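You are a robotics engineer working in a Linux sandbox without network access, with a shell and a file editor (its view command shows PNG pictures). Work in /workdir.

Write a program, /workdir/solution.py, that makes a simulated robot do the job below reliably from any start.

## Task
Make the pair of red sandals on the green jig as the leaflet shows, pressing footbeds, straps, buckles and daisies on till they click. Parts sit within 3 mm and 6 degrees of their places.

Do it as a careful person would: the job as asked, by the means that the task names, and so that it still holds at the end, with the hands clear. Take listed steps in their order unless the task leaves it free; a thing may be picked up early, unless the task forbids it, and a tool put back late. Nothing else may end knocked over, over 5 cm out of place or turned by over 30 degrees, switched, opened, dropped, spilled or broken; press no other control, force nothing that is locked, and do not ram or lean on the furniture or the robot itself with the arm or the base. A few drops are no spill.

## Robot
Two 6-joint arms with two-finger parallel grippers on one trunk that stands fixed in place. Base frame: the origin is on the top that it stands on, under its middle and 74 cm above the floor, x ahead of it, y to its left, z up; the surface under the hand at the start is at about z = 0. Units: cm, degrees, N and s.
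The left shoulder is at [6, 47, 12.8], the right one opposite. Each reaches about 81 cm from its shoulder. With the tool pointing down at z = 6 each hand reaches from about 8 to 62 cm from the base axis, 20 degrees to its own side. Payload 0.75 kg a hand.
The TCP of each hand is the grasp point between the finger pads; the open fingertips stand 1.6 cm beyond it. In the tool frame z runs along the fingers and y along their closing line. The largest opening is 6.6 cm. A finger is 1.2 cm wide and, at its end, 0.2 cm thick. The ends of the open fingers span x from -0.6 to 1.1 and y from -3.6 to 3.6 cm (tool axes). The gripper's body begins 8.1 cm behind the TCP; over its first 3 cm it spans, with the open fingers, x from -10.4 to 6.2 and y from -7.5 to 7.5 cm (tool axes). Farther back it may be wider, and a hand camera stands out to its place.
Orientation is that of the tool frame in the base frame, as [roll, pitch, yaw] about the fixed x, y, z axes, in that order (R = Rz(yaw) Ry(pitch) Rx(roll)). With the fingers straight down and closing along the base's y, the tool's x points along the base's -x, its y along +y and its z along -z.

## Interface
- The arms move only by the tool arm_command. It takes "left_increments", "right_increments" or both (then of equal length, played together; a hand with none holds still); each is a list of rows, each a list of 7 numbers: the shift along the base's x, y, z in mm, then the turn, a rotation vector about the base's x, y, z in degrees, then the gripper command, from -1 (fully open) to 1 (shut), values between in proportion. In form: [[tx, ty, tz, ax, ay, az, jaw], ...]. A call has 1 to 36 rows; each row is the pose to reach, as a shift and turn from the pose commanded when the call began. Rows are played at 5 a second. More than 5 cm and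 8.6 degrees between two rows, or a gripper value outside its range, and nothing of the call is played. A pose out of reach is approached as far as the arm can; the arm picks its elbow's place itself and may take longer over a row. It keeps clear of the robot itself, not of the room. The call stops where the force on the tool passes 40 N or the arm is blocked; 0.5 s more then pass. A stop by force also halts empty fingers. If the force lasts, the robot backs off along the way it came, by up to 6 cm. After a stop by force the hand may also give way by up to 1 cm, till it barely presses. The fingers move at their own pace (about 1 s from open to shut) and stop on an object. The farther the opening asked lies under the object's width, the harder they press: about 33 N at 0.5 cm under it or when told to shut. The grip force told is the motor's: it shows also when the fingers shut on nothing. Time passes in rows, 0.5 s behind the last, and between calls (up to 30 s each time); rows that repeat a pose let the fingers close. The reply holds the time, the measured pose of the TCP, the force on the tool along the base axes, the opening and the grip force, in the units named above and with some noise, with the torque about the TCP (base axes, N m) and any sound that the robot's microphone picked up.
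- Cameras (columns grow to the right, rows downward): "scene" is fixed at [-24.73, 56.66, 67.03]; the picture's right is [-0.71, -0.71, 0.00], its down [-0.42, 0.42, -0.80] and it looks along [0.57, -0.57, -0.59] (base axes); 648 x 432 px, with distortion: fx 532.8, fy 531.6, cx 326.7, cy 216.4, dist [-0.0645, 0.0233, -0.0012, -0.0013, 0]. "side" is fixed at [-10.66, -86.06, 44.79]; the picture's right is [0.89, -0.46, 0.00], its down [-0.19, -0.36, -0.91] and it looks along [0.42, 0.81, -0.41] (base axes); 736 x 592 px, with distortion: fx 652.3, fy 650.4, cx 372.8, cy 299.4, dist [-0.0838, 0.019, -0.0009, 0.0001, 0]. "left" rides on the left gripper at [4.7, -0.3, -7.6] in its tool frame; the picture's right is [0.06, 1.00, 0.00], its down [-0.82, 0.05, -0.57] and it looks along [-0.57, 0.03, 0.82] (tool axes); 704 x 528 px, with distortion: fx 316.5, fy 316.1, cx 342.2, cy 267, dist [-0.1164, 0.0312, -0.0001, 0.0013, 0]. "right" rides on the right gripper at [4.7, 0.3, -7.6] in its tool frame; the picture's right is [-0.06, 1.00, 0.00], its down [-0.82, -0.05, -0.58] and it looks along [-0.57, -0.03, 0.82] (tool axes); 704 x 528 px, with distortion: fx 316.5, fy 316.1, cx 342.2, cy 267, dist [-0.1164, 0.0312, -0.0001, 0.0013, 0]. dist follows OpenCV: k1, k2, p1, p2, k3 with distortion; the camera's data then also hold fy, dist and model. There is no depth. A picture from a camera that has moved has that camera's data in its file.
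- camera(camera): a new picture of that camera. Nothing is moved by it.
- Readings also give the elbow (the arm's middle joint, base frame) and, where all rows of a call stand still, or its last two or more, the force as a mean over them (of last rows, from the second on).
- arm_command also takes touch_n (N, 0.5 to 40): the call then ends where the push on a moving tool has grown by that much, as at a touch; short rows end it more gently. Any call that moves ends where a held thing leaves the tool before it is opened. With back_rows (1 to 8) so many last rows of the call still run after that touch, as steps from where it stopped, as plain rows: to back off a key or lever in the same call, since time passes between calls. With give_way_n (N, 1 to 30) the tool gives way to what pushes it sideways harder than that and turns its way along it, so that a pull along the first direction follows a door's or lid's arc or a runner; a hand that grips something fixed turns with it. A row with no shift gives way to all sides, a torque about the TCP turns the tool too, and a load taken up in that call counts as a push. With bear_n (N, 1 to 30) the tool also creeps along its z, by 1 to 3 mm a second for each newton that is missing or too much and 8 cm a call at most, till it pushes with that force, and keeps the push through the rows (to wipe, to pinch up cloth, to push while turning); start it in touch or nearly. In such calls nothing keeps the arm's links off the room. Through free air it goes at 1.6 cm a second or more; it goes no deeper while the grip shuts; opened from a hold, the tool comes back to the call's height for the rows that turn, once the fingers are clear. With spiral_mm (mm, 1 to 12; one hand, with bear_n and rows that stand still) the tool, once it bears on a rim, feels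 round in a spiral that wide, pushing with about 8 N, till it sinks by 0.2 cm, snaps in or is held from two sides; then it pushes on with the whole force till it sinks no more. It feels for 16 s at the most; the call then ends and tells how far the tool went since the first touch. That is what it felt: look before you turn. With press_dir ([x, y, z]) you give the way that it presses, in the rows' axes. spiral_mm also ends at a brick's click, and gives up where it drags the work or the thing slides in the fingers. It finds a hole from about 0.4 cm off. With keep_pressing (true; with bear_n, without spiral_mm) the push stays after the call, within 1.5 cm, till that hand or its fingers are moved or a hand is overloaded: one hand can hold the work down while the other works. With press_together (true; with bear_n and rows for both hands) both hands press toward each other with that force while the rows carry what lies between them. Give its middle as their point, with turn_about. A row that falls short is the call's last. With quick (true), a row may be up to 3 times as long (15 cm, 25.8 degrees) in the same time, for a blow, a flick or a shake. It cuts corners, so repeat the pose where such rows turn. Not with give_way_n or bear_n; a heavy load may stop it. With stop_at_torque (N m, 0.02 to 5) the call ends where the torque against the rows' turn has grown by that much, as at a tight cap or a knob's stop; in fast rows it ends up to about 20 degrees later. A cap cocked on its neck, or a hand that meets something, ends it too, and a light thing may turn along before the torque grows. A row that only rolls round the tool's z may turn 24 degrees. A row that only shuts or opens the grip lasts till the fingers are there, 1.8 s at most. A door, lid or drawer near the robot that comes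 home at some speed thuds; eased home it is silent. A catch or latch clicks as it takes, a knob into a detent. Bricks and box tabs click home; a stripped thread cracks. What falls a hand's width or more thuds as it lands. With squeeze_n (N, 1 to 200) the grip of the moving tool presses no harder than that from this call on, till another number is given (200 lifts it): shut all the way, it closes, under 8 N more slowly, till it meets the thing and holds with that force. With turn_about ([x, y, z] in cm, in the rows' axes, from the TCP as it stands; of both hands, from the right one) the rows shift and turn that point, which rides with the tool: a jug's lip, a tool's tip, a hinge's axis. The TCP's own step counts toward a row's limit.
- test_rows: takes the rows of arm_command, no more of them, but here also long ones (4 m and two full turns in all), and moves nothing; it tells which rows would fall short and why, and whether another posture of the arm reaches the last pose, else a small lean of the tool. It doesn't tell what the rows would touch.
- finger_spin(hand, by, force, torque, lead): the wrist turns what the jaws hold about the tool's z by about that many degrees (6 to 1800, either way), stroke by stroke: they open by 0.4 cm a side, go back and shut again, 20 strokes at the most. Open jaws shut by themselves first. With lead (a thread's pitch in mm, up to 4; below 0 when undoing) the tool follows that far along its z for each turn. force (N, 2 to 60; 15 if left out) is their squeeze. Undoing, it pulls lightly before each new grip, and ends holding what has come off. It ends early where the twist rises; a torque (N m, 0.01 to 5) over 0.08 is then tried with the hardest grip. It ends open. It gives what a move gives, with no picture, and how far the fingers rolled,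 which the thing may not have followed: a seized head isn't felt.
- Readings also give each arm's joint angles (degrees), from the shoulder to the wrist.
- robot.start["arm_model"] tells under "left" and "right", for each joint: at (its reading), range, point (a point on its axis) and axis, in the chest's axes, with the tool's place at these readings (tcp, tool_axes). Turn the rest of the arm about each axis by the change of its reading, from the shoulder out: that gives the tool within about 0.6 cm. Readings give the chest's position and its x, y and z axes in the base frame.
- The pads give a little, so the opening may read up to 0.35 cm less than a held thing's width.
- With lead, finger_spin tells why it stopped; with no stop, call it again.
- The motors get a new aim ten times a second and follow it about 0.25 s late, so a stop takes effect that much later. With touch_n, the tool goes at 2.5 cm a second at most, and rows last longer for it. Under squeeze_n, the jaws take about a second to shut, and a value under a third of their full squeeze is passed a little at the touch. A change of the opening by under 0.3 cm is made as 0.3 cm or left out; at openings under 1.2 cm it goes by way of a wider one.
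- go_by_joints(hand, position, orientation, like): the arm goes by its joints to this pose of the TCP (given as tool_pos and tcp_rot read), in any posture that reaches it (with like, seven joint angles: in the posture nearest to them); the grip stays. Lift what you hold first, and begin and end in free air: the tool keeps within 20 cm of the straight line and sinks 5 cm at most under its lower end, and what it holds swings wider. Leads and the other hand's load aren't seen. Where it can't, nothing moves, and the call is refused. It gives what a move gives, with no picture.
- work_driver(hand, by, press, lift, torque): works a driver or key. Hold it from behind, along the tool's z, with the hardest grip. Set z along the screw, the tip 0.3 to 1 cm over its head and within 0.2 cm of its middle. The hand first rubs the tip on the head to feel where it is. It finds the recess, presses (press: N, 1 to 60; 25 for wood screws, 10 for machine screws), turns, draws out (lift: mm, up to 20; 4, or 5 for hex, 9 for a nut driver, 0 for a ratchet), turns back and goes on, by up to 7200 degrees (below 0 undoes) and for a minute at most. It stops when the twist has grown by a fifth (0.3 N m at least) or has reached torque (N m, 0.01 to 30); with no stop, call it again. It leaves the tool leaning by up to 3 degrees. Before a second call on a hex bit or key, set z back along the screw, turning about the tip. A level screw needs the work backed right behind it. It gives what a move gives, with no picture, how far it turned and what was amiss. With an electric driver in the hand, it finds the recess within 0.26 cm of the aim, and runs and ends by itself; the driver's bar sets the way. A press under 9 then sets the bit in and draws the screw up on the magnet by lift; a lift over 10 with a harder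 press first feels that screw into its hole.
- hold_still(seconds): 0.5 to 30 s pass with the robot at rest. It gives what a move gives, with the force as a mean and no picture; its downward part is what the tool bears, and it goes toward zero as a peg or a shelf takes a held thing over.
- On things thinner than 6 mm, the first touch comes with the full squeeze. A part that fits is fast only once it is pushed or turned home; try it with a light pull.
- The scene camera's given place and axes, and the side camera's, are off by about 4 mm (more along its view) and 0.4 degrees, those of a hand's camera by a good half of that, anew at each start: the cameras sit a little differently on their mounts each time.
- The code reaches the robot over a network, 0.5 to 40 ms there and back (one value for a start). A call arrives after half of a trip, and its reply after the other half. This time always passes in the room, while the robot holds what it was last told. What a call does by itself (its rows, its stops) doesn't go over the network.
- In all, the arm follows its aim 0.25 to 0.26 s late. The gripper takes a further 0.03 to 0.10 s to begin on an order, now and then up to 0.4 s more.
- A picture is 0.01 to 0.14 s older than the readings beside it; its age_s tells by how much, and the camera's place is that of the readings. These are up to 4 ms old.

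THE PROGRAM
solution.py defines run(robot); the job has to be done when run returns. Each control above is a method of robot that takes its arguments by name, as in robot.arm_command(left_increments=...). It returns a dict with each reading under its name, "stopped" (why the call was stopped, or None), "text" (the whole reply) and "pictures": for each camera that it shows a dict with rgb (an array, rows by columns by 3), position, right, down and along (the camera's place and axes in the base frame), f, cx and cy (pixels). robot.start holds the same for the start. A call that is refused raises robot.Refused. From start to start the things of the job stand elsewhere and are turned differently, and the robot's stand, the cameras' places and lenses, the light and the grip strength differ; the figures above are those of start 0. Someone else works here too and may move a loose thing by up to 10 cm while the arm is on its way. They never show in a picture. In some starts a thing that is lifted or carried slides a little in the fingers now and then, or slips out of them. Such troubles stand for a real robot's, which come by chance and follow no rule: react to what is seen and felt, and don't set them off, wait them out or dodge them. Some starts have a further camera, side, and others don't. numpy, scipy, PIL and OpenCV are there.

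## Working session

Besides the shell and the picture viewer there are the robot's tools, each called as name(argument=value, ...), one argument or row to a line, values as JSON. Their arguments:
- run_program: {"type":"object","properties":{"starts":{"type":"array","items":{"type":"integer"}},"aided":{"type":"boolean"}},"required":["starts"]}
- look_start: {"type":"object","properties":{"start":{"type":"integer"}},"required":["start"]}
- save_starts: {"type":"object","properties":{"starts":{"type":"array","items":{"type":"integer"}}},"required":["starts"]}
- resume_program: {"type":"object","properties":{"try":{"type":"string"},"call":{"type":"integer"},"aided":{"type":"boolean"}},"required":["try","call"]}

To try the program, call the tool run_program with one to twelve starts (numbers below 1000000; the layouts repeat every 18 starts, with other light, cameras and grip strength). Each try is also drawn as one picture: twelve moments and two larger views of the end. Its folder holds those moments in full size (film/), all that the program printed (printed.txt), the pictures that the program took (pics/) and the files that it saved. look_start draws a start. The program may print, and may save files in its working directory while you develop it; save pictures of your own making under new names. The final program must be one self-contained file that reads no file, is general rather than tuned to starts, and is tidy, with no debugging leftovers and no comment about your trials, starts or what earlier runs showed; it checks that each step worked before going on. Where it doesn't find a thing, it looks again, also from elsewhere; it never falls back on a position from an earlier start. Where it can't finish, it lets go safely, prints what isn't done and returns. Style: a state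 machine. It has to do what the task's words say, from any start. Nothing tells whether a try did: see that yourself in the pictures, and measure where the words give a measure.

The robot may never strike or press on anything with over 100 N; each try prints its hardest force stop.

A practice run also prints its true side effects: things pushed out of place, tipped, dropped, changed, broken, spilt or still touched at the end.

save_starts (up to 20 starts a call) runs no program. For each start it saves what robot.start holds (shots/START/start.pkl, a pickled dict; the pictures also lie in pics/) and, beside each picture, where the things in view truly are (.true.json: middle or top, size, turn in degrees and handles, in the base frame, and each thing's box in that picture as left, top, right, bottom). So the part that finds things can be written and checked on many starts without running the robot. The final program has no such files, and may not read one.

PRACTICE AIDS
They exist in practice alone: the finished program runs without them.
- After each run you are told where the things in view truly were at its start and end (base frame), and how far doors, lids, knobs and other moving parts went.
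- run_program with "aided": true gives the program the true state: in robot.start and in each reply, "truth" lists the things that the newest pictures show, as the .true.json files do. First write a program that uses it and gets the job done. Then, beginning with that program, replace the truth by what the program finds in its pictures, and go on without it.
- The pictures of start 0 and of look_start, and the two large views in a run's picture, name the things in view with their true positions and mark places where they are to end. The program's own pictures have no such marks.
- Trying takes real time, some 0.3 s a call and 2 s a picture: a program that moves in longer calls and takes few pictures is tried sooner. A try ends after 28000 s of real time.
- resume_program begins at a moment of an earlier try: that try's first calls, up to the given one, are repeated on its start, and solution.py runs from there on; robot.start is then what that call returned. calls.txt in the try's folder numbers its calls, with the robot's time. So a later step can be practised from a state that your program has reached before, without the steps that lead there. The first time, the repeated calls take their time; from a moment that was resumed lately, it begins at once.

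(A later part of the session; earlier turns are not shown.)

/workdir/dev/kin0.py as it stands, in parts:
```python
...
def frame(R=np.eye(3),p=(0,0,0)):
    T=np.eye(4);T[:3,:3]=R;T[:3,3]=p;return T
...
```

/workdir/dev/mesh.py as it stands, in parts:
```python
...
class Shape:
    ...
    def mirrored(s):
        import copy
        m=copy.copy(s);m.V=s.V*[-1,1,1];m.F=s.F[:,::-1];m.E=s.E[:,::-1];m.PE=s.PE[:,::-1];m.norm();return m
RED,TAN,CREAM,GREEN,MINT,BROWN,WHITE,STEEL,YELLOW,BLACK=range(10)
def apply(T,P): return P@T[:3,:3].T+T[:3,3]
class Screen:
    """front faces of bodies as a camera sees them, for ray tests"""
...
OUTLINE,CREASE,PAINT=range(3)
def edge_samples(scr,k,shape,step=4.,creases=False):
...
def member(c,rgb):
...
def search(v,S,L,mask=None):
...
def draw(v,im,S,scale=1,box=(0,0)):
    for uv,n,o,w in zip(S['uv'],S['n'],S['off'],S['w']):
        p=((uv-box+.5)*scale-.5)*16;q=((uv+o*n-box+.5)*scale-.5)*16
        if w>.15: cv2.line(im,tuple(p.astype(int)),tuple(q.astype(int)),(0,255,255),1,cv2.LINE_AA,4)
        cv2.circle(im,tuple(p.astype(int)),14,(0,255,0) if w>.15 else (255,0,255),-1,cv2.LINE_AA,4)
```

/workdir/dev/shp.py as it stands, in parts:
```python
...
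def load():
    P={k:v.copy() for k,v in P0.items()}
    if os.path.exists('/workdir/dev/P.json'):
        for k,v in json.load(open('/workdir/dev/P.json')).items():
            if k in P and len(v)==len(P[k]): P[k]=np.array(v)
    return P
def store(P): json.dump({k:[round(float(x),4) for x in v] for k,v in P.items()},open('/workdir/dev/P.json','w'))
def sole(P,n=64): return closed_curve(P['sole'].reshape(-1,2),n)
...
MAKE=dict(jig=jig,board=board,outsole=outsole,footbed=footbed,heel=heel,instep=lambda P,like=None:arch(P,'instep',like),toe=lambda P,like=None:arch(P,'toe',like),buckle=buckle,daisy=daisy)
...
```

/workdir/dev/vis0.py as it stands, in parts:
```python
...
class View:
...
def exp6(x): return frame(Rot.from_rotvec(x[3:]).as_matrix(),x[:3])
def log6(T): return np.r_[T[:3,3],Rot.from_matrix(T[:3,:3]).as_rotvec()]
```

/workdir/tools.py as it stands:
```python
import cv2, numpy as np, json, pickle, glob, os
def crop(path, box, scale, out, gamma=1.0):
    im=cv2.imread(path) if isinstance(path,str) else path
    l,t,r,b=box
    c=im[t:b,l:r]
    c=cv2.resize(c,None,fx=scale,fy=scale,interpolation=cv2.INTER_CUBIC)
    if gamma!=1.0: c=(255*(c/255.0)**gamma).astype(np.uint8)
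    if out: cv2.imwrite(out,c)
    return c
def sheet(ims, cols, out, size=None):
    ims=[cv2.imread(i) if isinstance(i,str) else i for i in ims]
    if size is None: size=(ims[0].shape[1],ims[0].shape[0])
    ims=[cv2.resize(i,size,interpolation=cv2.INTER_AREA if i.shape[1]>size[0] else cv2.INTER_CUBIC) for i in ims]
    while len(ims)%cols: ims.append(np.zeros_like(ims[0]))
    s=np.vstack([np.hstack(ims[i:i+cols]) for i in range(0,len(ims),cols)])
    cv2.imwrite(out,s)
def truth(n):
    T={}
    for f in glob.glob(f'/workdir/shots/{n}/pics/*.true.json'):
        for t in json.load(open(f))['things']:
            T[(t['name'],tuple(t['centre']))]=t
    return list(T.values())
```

```bash
cd /workdir/dev; cat > ba.py <<'EOF'
from shp import *
from tools import *
import scipy.sparse as sp, scipy.sparse.linalg as spl
def dark_mask(v):
    g=cv2.GaussianBlur(v.img,(0,0),1.5)
    m=member(BLACK,g)>.5
    m=cv2.morphologyEx(m.astype(np.uint8),cv2.MORPH_OPEN,np.ones((5,5)))
    return m
def set_free(v,fingers):
    v.free=cv2.erode((v.valid&~fingers).astype(np.uint8),np.ones((7,7)))
def finger_mask(views):
    A=np.array([cv2.GaussianBlur(v.img,(0,0),1).mean(2) for v in views[:40]])
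    m=np.percentile(A,85,axis=0)<75;m[:190]=False
    m=cv2.morphologyEx(m.astype(np.uint8),cv2.MORPH_OPEN,np.ones((5,5)))
    return cv2.dilate(m,np.ones((5,5)))>0
DEP=dict(jig=['sole','jig','pins','pin'],outsole=['sole','out'],footbed=['sole','fb','notch'],heel=['heel'],instep=['instep'],toe=['toe'],buckle=['buckle'],daisy=['daisy'],board=[])
class Body:
    def __init__(s,kind,T,mirror=False,dof=(0,1,5),use=True): s.kind=kind;s.T=T;s.T0=T.copy();s.mirror=mirror;s.dof=dof;s.use=use
def shapes(P,kinds):
    S={k:MAKE[k](P) for k in kinds};S.update({(k,1):v.mirrored() for k,v in list(S.items())});return S
def measure(v,bodies,SH,L,step=4.):
    sh=[SH[(b.kind,1) if b.mirror else b.kind] for b in bodies];scr=Screen(v,[(s,b.T) for s,b in zip(sh,bodies)]);out=[]
    for k,b in enumerate(bodies):
        if not b.use: continue
        S=search(v,edge_samples(scr,k,sh[k],step*(2.5 if b.kind=='board' else 1),creases=b.kind in('footbed','outsole') and L<=4),L);S['k']=k;out.append(S)
    return out
def bundle(views,bodies,P,free,Ls,cam_sigma=(1.,.05),obj_sigma=(.03,.006),shape_sigma=.1,verbose=True):
    """free: {name:[indices]}; bodies: list, views have .bodies (indices) optionally"""
    par=[(k,i) for k,ix in free.items() for i in ix];kinds={b.kind for b in bodies}
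    Pstart={k:v.copy() for k,v in P.items()}
    for L in Ls:
        SH=shapes(P,kinds);dV={}
        for kd in kinds:
            D=np.zeros((len(par),)+SH[kd].V.shape,np.float32)
            for j,(k,i) in enumerate(par):
                if k in DEP[kd]:
                    Q=dict(P);Q[k]=P[k].copy();Q[k][i]+=1e-3;D[j]=(MAKE[kd](Q,SH[kd]).V-SH[kd].V)/1e-3
            dV[kd]=D
        nv,nb,npar=len(views),len(bodies),len(par);n=6*nv+6*nb+npar
        rows=[];stat={}
        for iv,v in enumerate(views):
            for S in measure(v,bodies,SH,L):
                b=bodies[S['k']];ok=S['w']>.15
                if not ok.any(): continue
                Po=S['P'][ok];M=inv(v.T)@b.T;C=apply(M,Po);nn=S['n'][ok]
                g=v.f/C[:,2:]*np.c_[nn,-(nn*C[:,:2]).sum(1)/C[:,2]];go=g@M[:3,:3]
                e,t=S['e'][ok],S['t'][ok];D=dV[b.kind];gm=go*[-1,1,1] if b.mirror else go
                Js=((D[:,e[:,0]]*(1-t)+D[:,e[:,1]]*t)*gm).sum(-1).T
                J=np.c_[-g,-np.cross(C,g),go,np.cross(Po,go),Js]
                cols=np.r_[6*iv+np.arange(6),6*nv+6*S['k']+np.arange(6),6*(nv+nb)+np.arange(npar)]
                rows.append((J,cols,S['off'][ok],S['w'][ok]*np.where(S['kind'][ok]==CREASE,.5,1)));stat.setdefault(b.kind,[]).append(S['off'][ok])
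        x=np.zeros(n);H0=np.zeros(n);r0=np.zeros(n)
        for iv,v in enumerate(views): H0[6*iv:6*iv+6]=np.repeat(cam_sigma,3)**-2.;r0[6*iv:6*iv+6]=log6(inv(v.T)@getattr(v,'prior',v.T0))
        for k,b in enumerate(bodies):
            sg_=np.full(6,1e-5);sg_[list(b.dof)]=np.repeat(getattr(b,'sigma',obj_sigma),3)[list(b.dof)]
            H0[6*nv+6*k:6*nv+6*k+6]=sg_**-2.;r0[6*nv+6*k:6*nv+6*k+6]=log6(inv(b.T)@b.T0)
        H0[6*(nv+nb):]=shape_sigma**-2.;r0[6*(nv+nb):]=[Pstart[k][i]-P[k][i] for k,i in par]
        for it,c in enumerate((L/1.5,L/3,L/5,L/5)):
            H=np.diag(H0);g=H0*r0;c=max(c,.5)
            for J,cols,r,w in rows:
                e=r-J@x[cols];W=w/(1+(e/c)**2)/(c*2)**2
                H[np.ix_(cols,cols)]+=(J.T*W)@J;g[cols]+=J.T@(W*r)
            x=np.linalg.solve(H,g)
        for iv,v in enumerate(views): v.T=v.T@exp6(x[6*iv:6*iv+6]);v.H=H[6*iv:6*iv+6,6*iv:6*iv+6]
        for k,b in enumerate(bodies): b.T=b.T@exp6(x[6*nv+6*k:6*nv+6*k+6])
        for j,(k,i) in enumerate(par): P[k][i]+=x[6*(nv+nb)+j]
        if verbose: print(L,{k:(len(np.concatenate(v)),round(float(np.median(np.abs(np.concatenate(v)))),2),round(float(np.median(np.concatenate(v))),2)) for k,v in stat.items()},flush=True)
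def overlay(v,bodies,P,L=3,box=None,scale=1,gamma=1.):
    SH=shapes(P,{b.kind for b in bodies});box=box or(0,0,v.w,v.h);im=crop(v.bgr(),box,scale,None,gamma)
    for S in measure(v,bodies,SH,L): draw(v,im,S,scale,np.array(box[:2]))
    return im
EOF
cat > j2.py <<'EOF'
from ba import *
np.set_printoptions(precision=3,suppress=True,linewidth=200)
P=load();allv=[]
for run in('005_start4','005_start8'):
    d=pickle.load(open(f'/workdir/runs/{run}/data.pkl','rb'))
    V=[View(p['pic']) for p in d['pics']];fm=finger_mask(V)
    for v,p in zip(V,d['pics']): set_free(v,fm);v.rec=p;v.run=run;v.log=d['log']
    B=[Body('jig',frame(Rz(-90),[35.43,0,0]),dof=()),Body('board',frame(Rz(-90),[36,27.5,0]),dof=()),Body('outsole',frame(Rz(-90),[40.2,19,1.5]),use=False),Body('footbed',frame(Rz(-90),[40.2,28.7,1.5]),use=False)]
    bundle(V,B,P,{},(25,16,10))
    allv+=V
B[2].use=True
bundle(allv,B,P,{},(10,6))
bundle(allv,B,P,dict(sole=range(32),jig=range(3),pins=range(12),pin=range(3),out=range(8)),(5,4,3,2),shape_sigma=.2)
for k in('jig','pin','pins','out'): print(k,P[k])
o=sole(P);print(o.min(0),o.max(0),[log6(b.T) for b in B])
store(P)
sheet([overlay(allv[i],B,P) for i in(1,4,9,33,40,50)],3,'/workdir/tmp/a.png')
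pickle.dump([dict(run=v.run,T=v.T,T0=v.T0,H=v.H,r=v.rec['r'],at=v.rec['at'],cmd=v.log[v.rec['at']]['cmd']) for v in allv],open('/workdir/tmp/cal005.pkl','wb'))
EOF
time python3 j2.py
```

```text
25 {}
16 {}
10 {}
25 {}
16 {}
10 {}
10 {}
6 {}
5 {}
4 {}
3 {}
2 {}
jig [2.    5.5   0.325]
pin [0.28 0.3  0.1 ]
pins [ 1.75  -8.25   3.625  2.     3.025  7.475 -2.95   6.5   -3.575  2.    -1.625 -8.25 ]
out [ 1.   0.   0.   0.  -5.2  0.   3.6  0.4]
[-3.106 -8.325] [3.202 8.325] [array([35.43 ,  0.   ,  0.   ,  0.   ,  0.   , -1.571]), array([36.   , 27.5  ,  0.   ,  0.   ,  0.   , -1.571]), array([40.2  , 19.   ,  1.5  ,  0.   ,  0.   , -1.571]), array([40.2  , 28.7  ,  1.5  ,  0.   ,  0.   , -1.571])]
real	0m4.899s
user	0m6.916s
sys	0m0.937s
```

View /workdir/tmp/a.png

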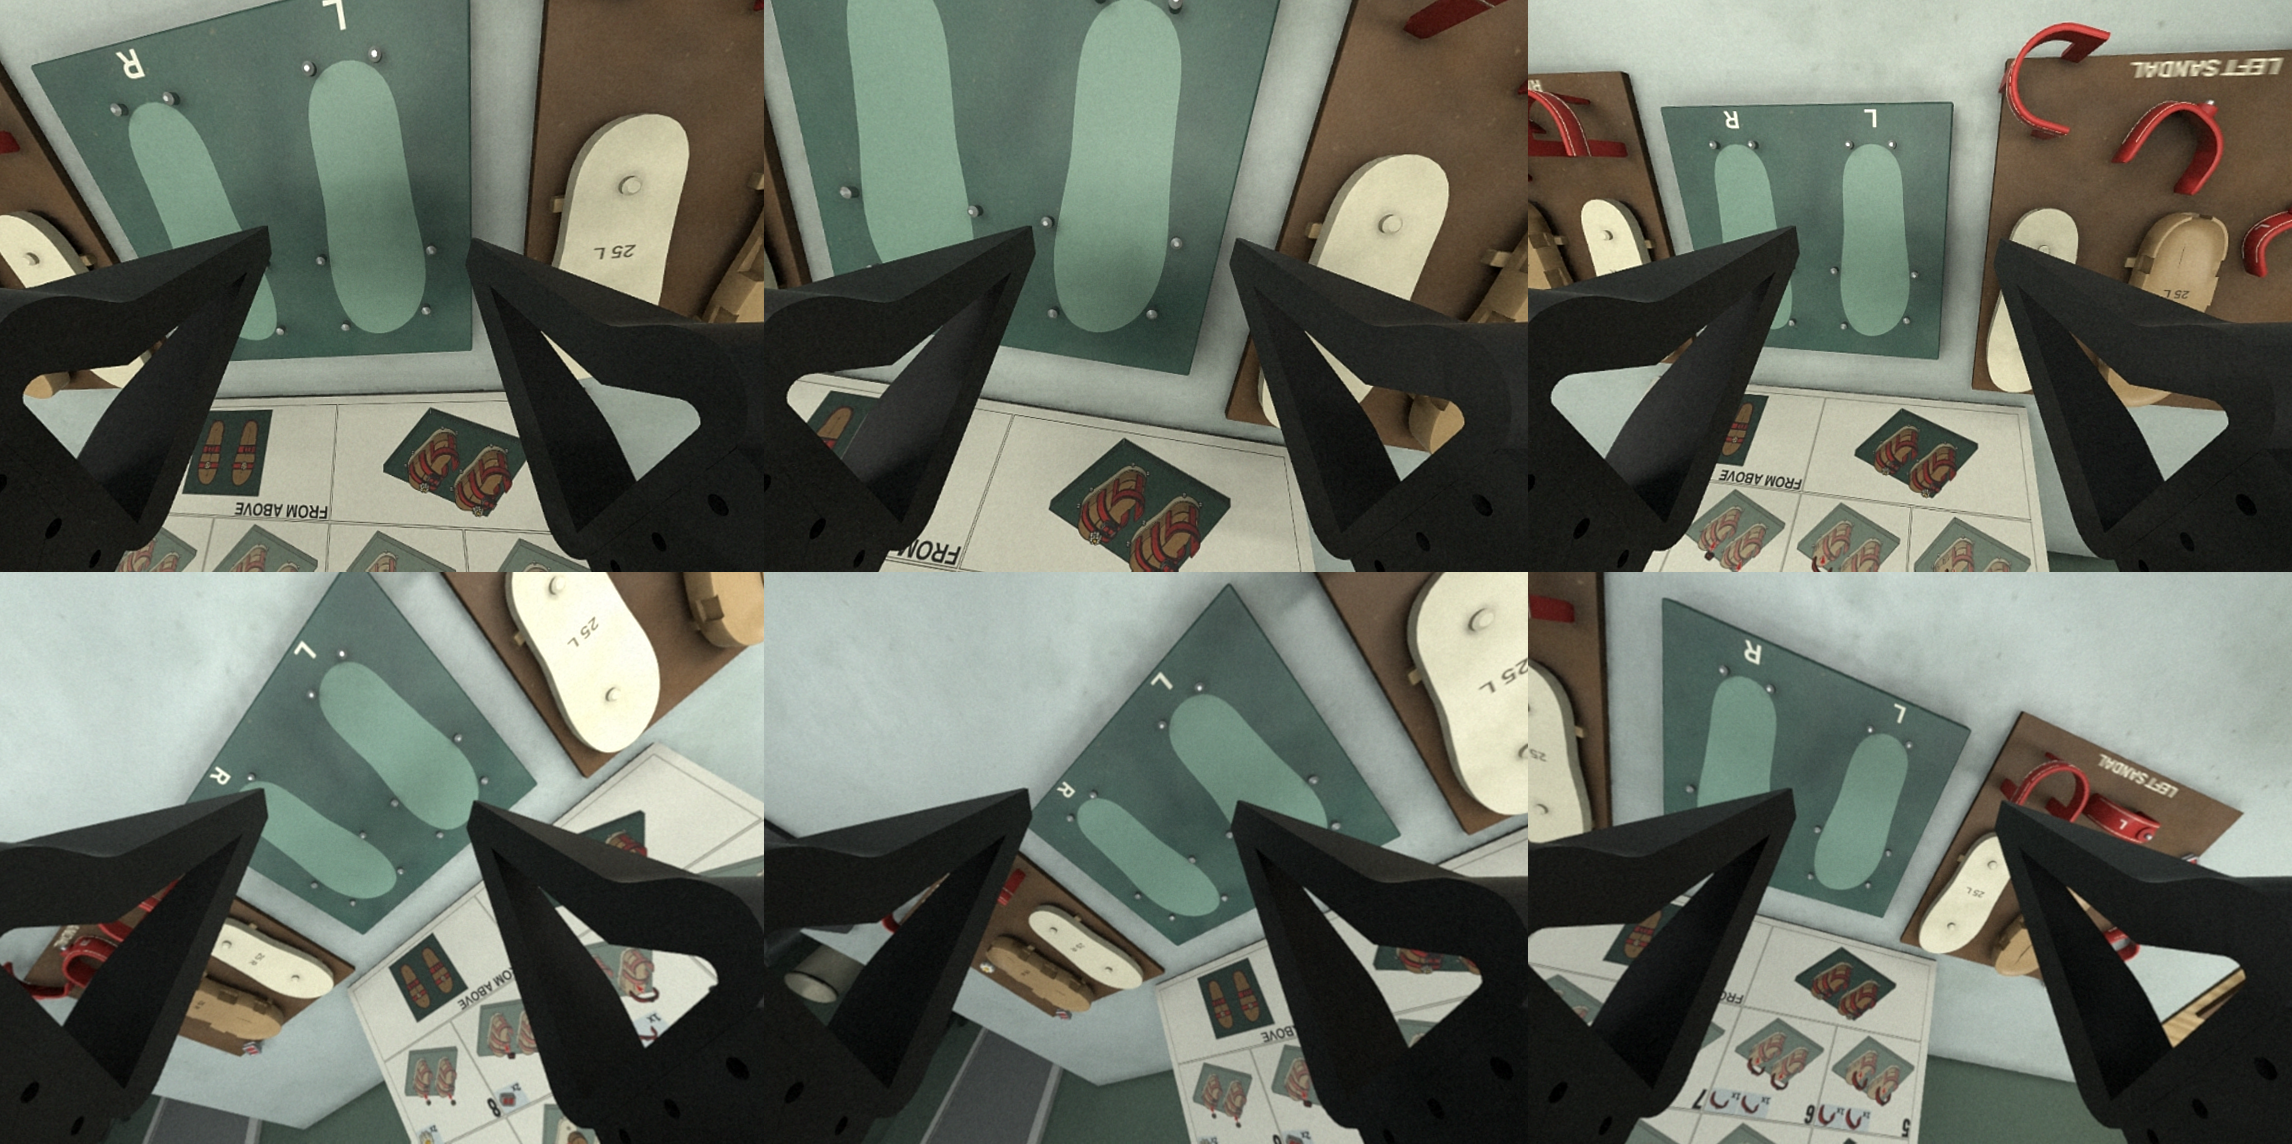

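```bash
cd /workdir; ls; ls dev; cat dev/mesh.py
```

```text
dev
pics
runs
shots
solution.py
start0
tmp
tools.py
P.json
__pycache__
an1.py
ba.py
base0.py
j1.py
j2.py
kin0.py
mesh.py
shp.py
vis0.py
from vis0 import *
from scipy.interpolate import CubicSpline
def closed_curve(pts,n):
    pts=np.asarray(pts,float);k=len(pts)
    return CubicSpline(np.arange(k+1),np.vstack([pts,pts[:1]]),bc_type='periodic')(np.arange(n)*k/n)
def ear_clip(poly):
    idx=list(range(len(poly)));out=[]
    cr=lambda a,b:a[...,0]*b[...,1]-a[...,1]*b[...,0]
    while len(idx)>3:
        P=poly[idx];A=np.roll(P,1,0);C=np.roll(P,-1,0)
        for k in np.argsort(np.linalg.norm(A-C,axis=1)):
            a,b,c=A[k],P[k],C[k]
            if cr(b-a,c-b)>1e-9 and not((cr(b-a,P-a)>1e-9)&(cr(c-b,P-b)>1e-9)&(cr(a-c,P-c)>1e-9)).any(): break
        out.append([idx[k-1],idx[k],idx[(k+1)%len(idx)]]);idx.pop(k)
    return np.array(out+[idx])
def loft(rings,cap=None):
    """closed solid through rings (k,n,3), counter-clockwise seen from the last ring"""
    rings=np.asarray(rings,float);k,n=rings.shape[:2]
    i,j=np.meshgrid(np.arange(k-1),np.arange(n),indexing='ij');a=(i*n+j).ravel();b=(i*n+(j+1)%n).ravel()
    if cap is None: cap=np.array([[0,m,m+1] for m in range(1,n-1)])
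    F=np.vstack([np.c_[a,b,b+n],np.c_[a,b+n,a+n],cap[:,::-1],cap+(k-1)*n])
    return rings.reshape(-1,3),F
def lift(xy,z): return np.c_[xy,np.broadcast_to(z,len(xy))]
def turned(centre,profile,n=12):
    a=np.arange(n)*2*np.pi/n
    return loft([np.c_[centre[0]+r*np.cos(a),centre[1]+r*np.sin(a),np.full(n,z)] for r,z in profile])
def rounded(hx,hy,r,n=3):
    a=np.linspace(0,np.pi/2,n)
    return np.vstack([np.c_[sx*(hx-r)+r*np.cos(a+k*np.pi/2),sy*(hy-r)+r*np.sin(a+k*np.pi/2)] for k,(sx,sy) in enumerate(((1,1),(-1,1),(-1,-1),(1,-1)))])
def normals2(poly):
    t=np.roll(poly,-1,0)-np.roll(poly,1,0);t/=np.linalg.norm(t,axis=1)[:,None];return np.c_[t[:,1],-t[:,0]]
class Shape:
    """solids: list of (V,F,colour); paints: list of (loop, inner colour) lying face up"""
    def __init__(s,solids,paints=(),like=None):
        s.V=np.vstack([v for v,_,_ in solids]+[p for p,_ in paints])
        if like is not None:
            for k in('F','E','EF','colour','PE','pcolour','sharp'): setattr(s,k,getattr(like,k))
            s.norm();return
        at=np.cumsum([0]+[len(v) for v,_,_ in solids]+[len(p) for p,_ in paints])
        s.F=np.vstack([f+at[i] for i,(_,f,_) in enumerate(solids)])
        s.colour=np.concatenate([[c]*len(f) for _,f,c in solids])
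        H=s.F[:,[0,1,1,2,2,0]].reshape(-1,2);face=np.repeat(np.arange(len(s.F)),3)
        o=np.lexsort((H.max(1),H.min(1)))
        s.E=H[o[::2]];s.EF=np.c_[face[o[::2]],face[o[1::2]]]
        s.norm()
        n1,n2=s.N[s.EF[:,0]],s.N[s.EF[:,1]]
        s.sharp=((n1*n2).sum(1)<.6)&((np.cross(n1,n2)*(s.V[s.E[:,1]]-s.V[s.E[:,0]])).sum(1)>0)
        s.PE=np.vstack([np.zeros((0,2),int)]+[np.c_[np.arange(len(p)),np.roll(np.arange(len(p)),-1)]+at[len(solids)+i] for i,(p,_) in enumerate(paints)])
        s.pcolour=np.concatenate([np.zeros(0,int)]+[[c]*len(p) for p,c in paints]).astype(int)
    def norm(s):
        T=s.V[s.F];N=np.cross(T[:,1]-T[:,0],T[:,2]-T[:,0]);s.N=N/(np.linalg.norm(N,axis=1)[:,None]+1e-12)
    def mirrored(s):
        import copy
        m=copy.copy(s);m.V=s.V*[-1,1,1];m.F=s.F[:,::-1];m.E=s.E[:,::-1];m.PE=s.PE[:,::-1];m.norm();return m
RED,TAN,CREAM,GREEN,MINT,BROWN,WHITE,STEEL,YELLOW,BLACK=range(10)
def apply(T,P): return P@T[:3,:3].T+T[:3,3]
class Screen:
    """front faces of bodies as a camera sees them, for ray tests"""
    def __init__(s,view,bodies):
        s.view=view;s.items=[]
        for k,(shape,T) in enumerate(bodies):
            M=inv(view.T)@T;C=apply(M,shape.V);eye=inv(M)[:3,3]
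            facing=((eye-shape.V[shape.F[:,0]])*shape.N).sum(1)>0
            tri=C[shape.F[facing]]
            W=np.cross(tri[:,[2,0,1]],tri[:,[1,2,0]]);vol=-(W[:,0]*tri[:,0]).sum(1)
            z=np.maximum(C[:,2:],.5);uv=C[:,:2]/z
            s.items.append((C,facing,W.astype(np.float32),vol,shape.colour[facing],uv.min(0),uv.max(0)))
    def cast(s,uv):
        v=s.view;xy=(uv-[v.cx,v.cy])/v.f
        depth=np.full(len(uv),1e3);who=np.full(len(uv),-1);col=np.full(len(uv),-1)
        for k,(C,_,W,vol,colour,lo,hi) in enumerate(s.items):
            sel=np.flatnonzero(((xy>=lo)&(xy<=hi)).all(1))
            if not len(sel) or not len(W): continue
            d=np.c_[xy[sel],np.ones(len(sel))].astype(np.float32)
            a,b,c=d@W[:,0].T,d@W[:,1].T,d@W[:,2].T
            i,j=np.nonzero(np.minimum(np.minimum(a,b),c)>=0)
            z=vol[j]/(a[i,j]+b[i,j]+c[i,j]+1e-12)
            o=np.argsort(-z);i,j,z=sel[i[o]],j[o],z[o];near=(z<depth[i])&(z>0)
            depth[i[near]]=z[near];who[i[near]]=k;col[i[near]]=colour[j[near]]
        return depth,who,col
OUTLINE,CREASE,PAINT=range(3)
def edge_samples(scr,k,shape,step=4.,creases=False):
    v=scr.view;C,facing=scr.items[k][:2]
    f1,f2=facing[shape.EF[:,0]],facing[shape.EF[:,1]]
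    groups=[(shape.E[f1&~f2],shape.colour[shape.EF[f1&~f2,0]],OUTLINE),(shape.E[f2&~f1][:,::-1],shape.colour[shape.EF[f2&~f1,0]],OUTLINE),(shape.PE,shape.pcolour,PAINT)]
    if creases: m=f1&f2&shape.sharp;groups.append((shape.E[m],shape.colour[shape.EF[m,0]],CREASE))
    E=np.vstack([g[0] for g in groups]);col=np.concatenate([g[1] for g in groups]);kind=np.concatenate([np.full(len(g[0]),g[2]) for g in groups])
    A,B=C[E[:,0]],C[E[:,1]]
    length=np.linalg.norm(np.cross(A,B),axis=1)/np.maximum((np.linalg.norm(A,axis=1)*np.linalg.norm(B,axis=1)),1)*v.f
    cum=np.r_[0,np.cumsum(length)];at=np.arange(step/2,cum[-1],step)
    i=np.searchsorted(cum,at,'right')-1;t=(at-cum[i])/length[i]
    P=A[i]+(B[i]-A[i])*t[:,None];n=np.cross(B[i],A[i])[:,:2]*-1;n/=np.linalg.norm(n,axis=1)[:,None]+1e-12
    uv=P[:,:2]/np.maximum(P[:,2:],1e-3)*v.f+[v.cx,v.cy]
    ok=(P[:,2]>2)&(uv[:,0]>4)&(uv[:,0]<v.w-5)&(uv[:,1]>4)&(uv[:,1]<v.h-5)
    i,t,P,n,uv=i[ok],t[ok],P[ok],n[ok],uv[ok]
    m=len(uv);depth,who,seen=scr.cast(np.vstack([uv+1.5*n,uv-.7*n]))
    kd=kind[i];z=P[:,2]
    ok=(who[m:]==k)&(depth[m:]>z-.45)&np.where(kd==OUTLINE,(depth[:m]>z-.1)|(seen[:m]!=col[i])&(depth[:m]>z-.3),depth[:m]>z-.45)
    same=(seen[:m]==col[i])&(kd==OUTLINE)
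    if creases: kd=np.where(same&(depth[:m]>z+.25),CREASE,kd);ok&=~(same&(kd==OUTLINE))
    else: ok&=~same
    e=E[i[ok]];t=t[ok][:,None]
    return dict(e=e,t=t,P=shape.V[e[:,0]]*(1-t)+shape.V[e[:,1]]*t,uv=uv[ok],n=n[ok],kind=kd[ok],col=col[i[ok]],behind=seen[:m][ok])
def soft(x,a,b): return np.clip((x-a)/(b-a),0,1)
def member(c,rgb):
    L=np.log(rgb+6);a=L[...,0]-L[...,1];b=L[...,2]-L[...,1];y=rgb.mean(-1)
    if c==RED: return soft(a+.6*b,.3,.6)
    if c in(TAN,BROWN): return soft(a-b,.22,.38)*soft(a+.6*b,.55,.3)
    if c==CREAM: return soft(a-b,.5,.36)*soft(a,-.16,-.08)*soft(y,35,55)
    if c==GREEN: return soft(a,-.1,-.2)
    if c==MINT: return soft(a,-.04,-.12)*soft(y,50,70)
    if c in(WHITE,STEEL): return soft(np.abs(a-b),.38,.22)*soft(a,.4,.25)*soft(y,30,50)
    if c==YELLOW: return soft(-b,.5,.8)*soft(y,60,90)
    if c==BLACK: return soft(y,75,55)*soft(np.abs(a-b),.35,.25)
def search(v,S,L,mask=None):
    if not hasattr(v,'sm'): v.sm=cv2.GaussianBlur(v.img,(0,0),.6)
    uv,n=S['uv'],S['n'];N=len(uv)
    if N==0: S.update(off=np.zeros(0),w=np.zeros(0));return S
    s=np.arange(-L-3,L+4);t=np.c_[-n[:,1],n[:,0]]
    P=(uv[:,None,None]+s[None,None,:,None]*n[:,None,None]+np.array([-1.2,0,1.2])[None,:,None,None]*t[:,None,None]).astype(np.float32).reshape(N,-1,2)
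    pr=cv2.remap(v.sm,P[...,0],P[...,1],cv2.INTER_LINEAR).reshape(N,3,-1,3).mean(1)
    free=cv2.remap(v.free,P[:,len(s):2*len(s),0],P[:,len(s):2*len(s),1],cv2.INTER_NEAREST)
    G=pr[:,2:]-pr[:,:-2];mag=np.sqrt((G*G).sum(-1))/2
    rel=mag/(pr[:,1:-1].mean(-1)+25)
    M=np.zeros(pr.shape[:2])
    for c in np.unique(S['col']): M[S['col']==c]=member(c,pr[S['col']==c])
    pin,pout=M[:,1:-5],M[:,5:-1];m=mag[:,2:-2];m0,m1=mag[:,1:-3],mag[:,3:-1];dl=G[:,2:-2].sum(-1)
    kd=S['kind'][:,None];col=S['col'][:,None]
    fit=np.where(kd==CREASE,pin*pout*.7,np.where(kd==PAINT,pin*(dl<0),pin*(1-pout)))
    alike=(kd==OUTLINE)&((col==TAN)|(col==CREAM)|(col==WHITE)|(col==STEEL))
    fit=np.where(alike,np.maximum(fit,pin*np.where(dl<0,.7,.3)),fit)
    score=fit*soft(rel[:,2:-2],.02,.12)*(m>=m0)*(m>m1)*(free[:,3:-3]>0)
    off=s[3:-3][None]+.5*(m0-m1)/np.minimum(m0-2*m+m1,-1e-6)
    k=(score*np.exp(-.5*(s[3:-3]/L*1.3)**2)).argmax(1);r=np.arange(N)
    S['off']=np.clip(off[r,k],-L-1,L+1);S['w']=score[r,k];S['free']=free[:,L+3]>0
    return S
def draw(v,im,S,scale=1,box=(0,0)):
    for uv,n,o,w in zip(S['uv'],S['n'],S['off'],S['w']):
        p=((uv-box+.5)*scale-.5)*16;q=((uv+o*n-box+.5)*scale-.5)*16
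        if w>.15: cv2.line(im,tuple(p.astype(int)),tuple(q.astype(int)),(0,255,255),1,cv2.LINE_AA,4)
        cv2.circle(im,tuple(p.astype(int)),14,(0,255,0) if w>.15 else (255,0,255),-1,cv2.LINE_AA,4)
```

```bash
cd /workdir; cat dev/kin0.py dev/vis0.py dev/base0.py
```

```text
import numpy as np, pickle
from scipy.spatial.transform import Rotation as Rot
def rot(axis,deg):
    return Rot.from_rotvec(np.radians(deg)*np.asarray(axis,float)).as_matrix()
def Rx(a): return rot([1,0,0],a)
def Ry(a): return rot([0,1,0],a)
def Rz(a): return rot([0,0,1],a)
def frame(R=np.eye(3),p=(0,0,0)):
    T=np.eye(4);T[:3,:3]=R;T[:3,3]=p;return T
def inv(T):
    return frame(T[:3,:3].T,-T[:3,:3].T@T[:3,3])
DOWN=np.diag([-1.,1,-1])
def ori(yaw=0,pitch=0,roll=0): return Rz(yaw)@Ry(-pitch)@Rx(roll)@DOWN
def read_pose(r,h): return frame(Rot.from_euler('xyz',r[h+'_tcp_rot'],degrees=True).as_matrix(),r[h+'_tool_pos'])
def read_q(r,h): return np.array(r[h+'_joint angles'])[[0,1,3,4,5,6]]
L1=np.hypot(30,6);A1=np.degrees(np.arctan2(6,30));L2=30.;L3=20.
def shoulder(h): return np.array([6,47. if h=='left' else -47.,12.8])
def sg(h): return -1. if h=='left' else 1.
TOOL0=Rz(180)
def fk(h,q,jac=False):
    s=sg(h);p=shoulder(h);ax=[];pt=[]
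    R=Rz(s*q[0]);ax.append(s*R[:,2]);pt.append(p)
    ax.append(R[:,1]);pt.append(p);R=R@Ry(q[1]);p=p+R@[6,0,30]
    ax.append(R[:,1]);pt.append(p);R=R@Ry(q[2]);p=p+R@[0,0,L2]
    ax.append(s*R[:,2]);pt.append(p);R=R@Rz(s*q[3])
    ax.append(R[:,1]);pt.append(p);R=R@Ry(q[4])
    ax.append(s*R[:,2]);pt.append(p);R=R@Rz(s*q[5]);p=p+R@[0,0,L3]
    T=frame(R,p)
    if jac:
        ax=np.array(ax);pt=np.array(pt)
        return T,np.vstack([np.cross(ax,p-pt).T,ax.T])
    return T
def ik(h,T):
    s=sg(h);w=T[:3,3]-L3*T[:3,2]-shoulder(h)
    q1=np.degrees(np.arctan2(w[1],w[0]));r=np.hypot(w[0],w[1]);d=np.linalg.norm(w)
    c=(d*d-L1*L1-L2*L2)/(2*L1*L2)
    if abs(c)>1: return None
    e=np.arccos(c);a=np.arctan2(r,w[2])-np.arctan2(L2*np.sin(e),L1+L2*np.cos(e))
    q2=np.degrees(a)-A1;q3=np.degrees(e)+A1
    M=(Rz(q1)@Ry(q2+q3)).T@T[:3,:3]
    q4=np.degrees(np.arctan2(M[1,2],M[0,2]));q5=np.degrees(np.arccos(np.clip(M[2,2],-1,1)));q6=np.degrees(np.arctan2(M[2,1],-M[2,0]))
    return np.array([s*q1,q2,q3,s*q4,q5,s*q6])
if __name__=='__main__':
    for n in range(4):
        s=pickle.load(open(f'/workdir/shots/{n}/start.pkl','rb'))
        for h in('left','right'):
            m=s['arm_model'][h];q=np.array(m['at'])[[0,1,3,4,5,6]]
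            T=fk(h,q);print(h,q,(T[:3,3]-[0,0,12.8]-m['tcp']).round(3),np.abs(T[:3,:3].T-m['tool_axes']).max().round(4),(ik(h,read_pose(s,h))-q).round(2), (T[:3,3]-s[h+'_tool_pos']).round(2))
import sys; sys.path.insert(0,'/workdir/dev'); sys.path.insert(0,'/workdir')
from kin0 import *
import cv2
from scipy.optimize import least_squares
_maps={}
class View:
    def __init__(s,p):
        h,w=p['rgb'].shape[:2];key=(w,h,p['f'],p['cx'])
        s.f=p['f'];s.cx=p['cx']+30;s.cy=p['cy']+22;s.w=w+60;s.h=h+44
        if key not in _maps:
            K=np.array([[p['f'],0,p['cx']],[0,p.get('fy',p['f']),p['cy']],[0,0,1]]);K2=np.array([[s.f,0,s.cx],[0,s.f,s.cy],[0,0,1]])
            _maps[key]=cv2.initUndistortRectifyMap(K,np.array(p['dist'],float),None,K2,(s.w,s.h),cv2.CV_32FC1)
        mx,my=_maps[key]
        s.img=cv2.remap(p['rgb'].astype(np.float32),mx,my,cv2.INTER_CUBIC,borderMode=cv2.BORDER_REPLICATE).clip(0,255)
        s.valid=(mx>0)&(mx<w-1)&(my>0)&(my<h-1)
        R=np.column_stack([p['right'],p['down'],p['along']]);U,_,Vt=np.linalg.svd(R)
        s.T=frame(U@Vt,p['position']);s.T0=s.T.copy()
    def proj(s,P,T=None):
        T=s.T if T is None else T
        c=(np.asarray(P,float)-T[:3,3])@T[:3,:3]
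        return c[...,:2]/np.maximum(c[...,2:],1e-3)*s.f+[s.cx,s.cy]
    def rays(s,uv):
        uv=np.asarray(uv,float);d=np.concatenate([(uv-[s.cx,s.cy])/s.f,np.ones(uv.shape[:-1]+(1,))],-1)
        return d@s.T[:3,:3].T
    def onplane(s,uv,z):
        d=s.rays(uv);return s.T[:3,3]+d*((z-s.T[2,3])/d[...,2:])
    def bgr(s): return np.ascontiguousarray(s.img[:,:,::-1]).astype(np.uint8)
    def ortho(s,F,x0,x1,y0,y1,res,z=0):
        X,Y=np.meshgrid(np.arange(x0,x1,res),np.arange(y1,y0,-res))
        P=np.stack([X,Y,0*X+z],-1)@F[:3,:3].T+F[:3,3];uv=s.proj(P).astype(np.float32)
        return cv2.remap(s.img*s.valid[...,None],uv[...,0],uv[...,1],cv2.INTER_LINEAR)
def exp6(x): return frame(Rot.from_rotvec(x[3:]).as_matrix(),x[:3])
def log6(T): return np.r_[T[:3,3],Rot.from_matrix(T[:3,:3]).as_rotvec()]
import sys; sys.path.insert(0,'/workdir/dev')
from kin0 import *
import time
class Bot:
    def __init__(s,robot):
        s.robot=robot;s.r=robot.start;s.log=[];s.cmd={h:read_pose(s.r,h) for h in('left','right')};s.jaw={'left':-1,'right':-1};s.pics=[]
    def note(s,kind,h,r,**kw):
        s.r=r
        s.log.append(dict(kind=kind,h=h,cmd=s.cmd[h].copy(),r={k:v for k,v in r.items() if k not in('pictures',)},**kw))
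    def joints(s,h,T):
        r=s.robot.go_by_joints(hand=h,position=[float(x) for x in T[:3,3]],orientation=[float(x) for x in Rot.from_matrix(T[:3,:3]).as_euler('xyz',degrees=True)])
        s.cmd[h]=T.copy();s.note('joints',h,r);return r
    def go(s,h,T,jaw=None,step=3.,ang=7.,hold=0,tag='go',**kw):
        if jaw is not None: s.jaw[h]=jaw
        C=s.cmd[h];d=(T[:3,3]-C[:3,3])*10;w=Rot.from_matrix(T[:3,:3]@C[:3,:3].T).as_rotvec(degrees=True)
        n=int(max(1,np.ceil(np.linalg.norm(d)/10/step),np.ceil(np.linalg.norm(w)/ang)))
        rows=[[*(d*k/n),*(w*k/n),s.jaw[h]] for k in range(1,n+1)]
        rows+= [rows[-1]]*hold
        r=s.robot.arm_command(**{h+'_increments':[[float(x) for x in q] for q in rows]},**kw)
        s.cmd[h]=T.copy();s.note(tag,h,r);return r
    def still(s,h,t):
        r=s.robot.hold_still(seconds=t);s.note('still',h,r);return r
    def pic(s,c):
        r=s.robot.camera(camera=c);p=r['pictures'][c]
        s.pics.append(dict(cam=c,pic=p,at=len(s.log)-1,r={k:v for k,v in s.r.items() if k!='pictures'},truth=r.get('truth')));return p
    def save(s):
        pickle.dump(dict(log=s.log,pics=s.pics,start=s.robot.start),open('data.pkl','wb'))
CAM=np.array([4.7,0,-7.6])
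LO=np.array([-175,-104,2,-175,-105,-175]);HI=np.array([175,70,178,175,126,175])
def ok_ik(h,T,m=4):
    q=ik(h,T)
    return q is not None and (q>LO+m).all() and (q<HI-m).all() and q[2]>24
GP=np.array([[x,y,1.6] for x in(-.6,1.1) for y in(-3.6,3.6)]+[[x,y,z] for x in(-10.4,6.2) for y in(-7.5,7.5) for z in(-8.1,-14)])
def look_pose(target,dist,az,el,off=14):
    # camera ray through the free upper half of the picture, heading az, el degrees under the horizon
    R=ori(az,90-el-off)
    d=Rz(az)@np.array([np.cos(np.radians(el)),0,-np.sin(np.radians(el))])
    return frame(R,np.asarray(target)-dist*d-R@CAM)
def safe(h,T,zmin=6.5,leaf=48):
    P=GP@T[:3,:3].T+T[:3,3]
    return ok_ik(h,T) and P[:,2].min()>zmin and not((P[:,0]-leaf>P[:,2]*.7)&(np.abs(P[:,1])<27)).any() and np.hypot(P[:,0],P[:,1]).min()>9
```

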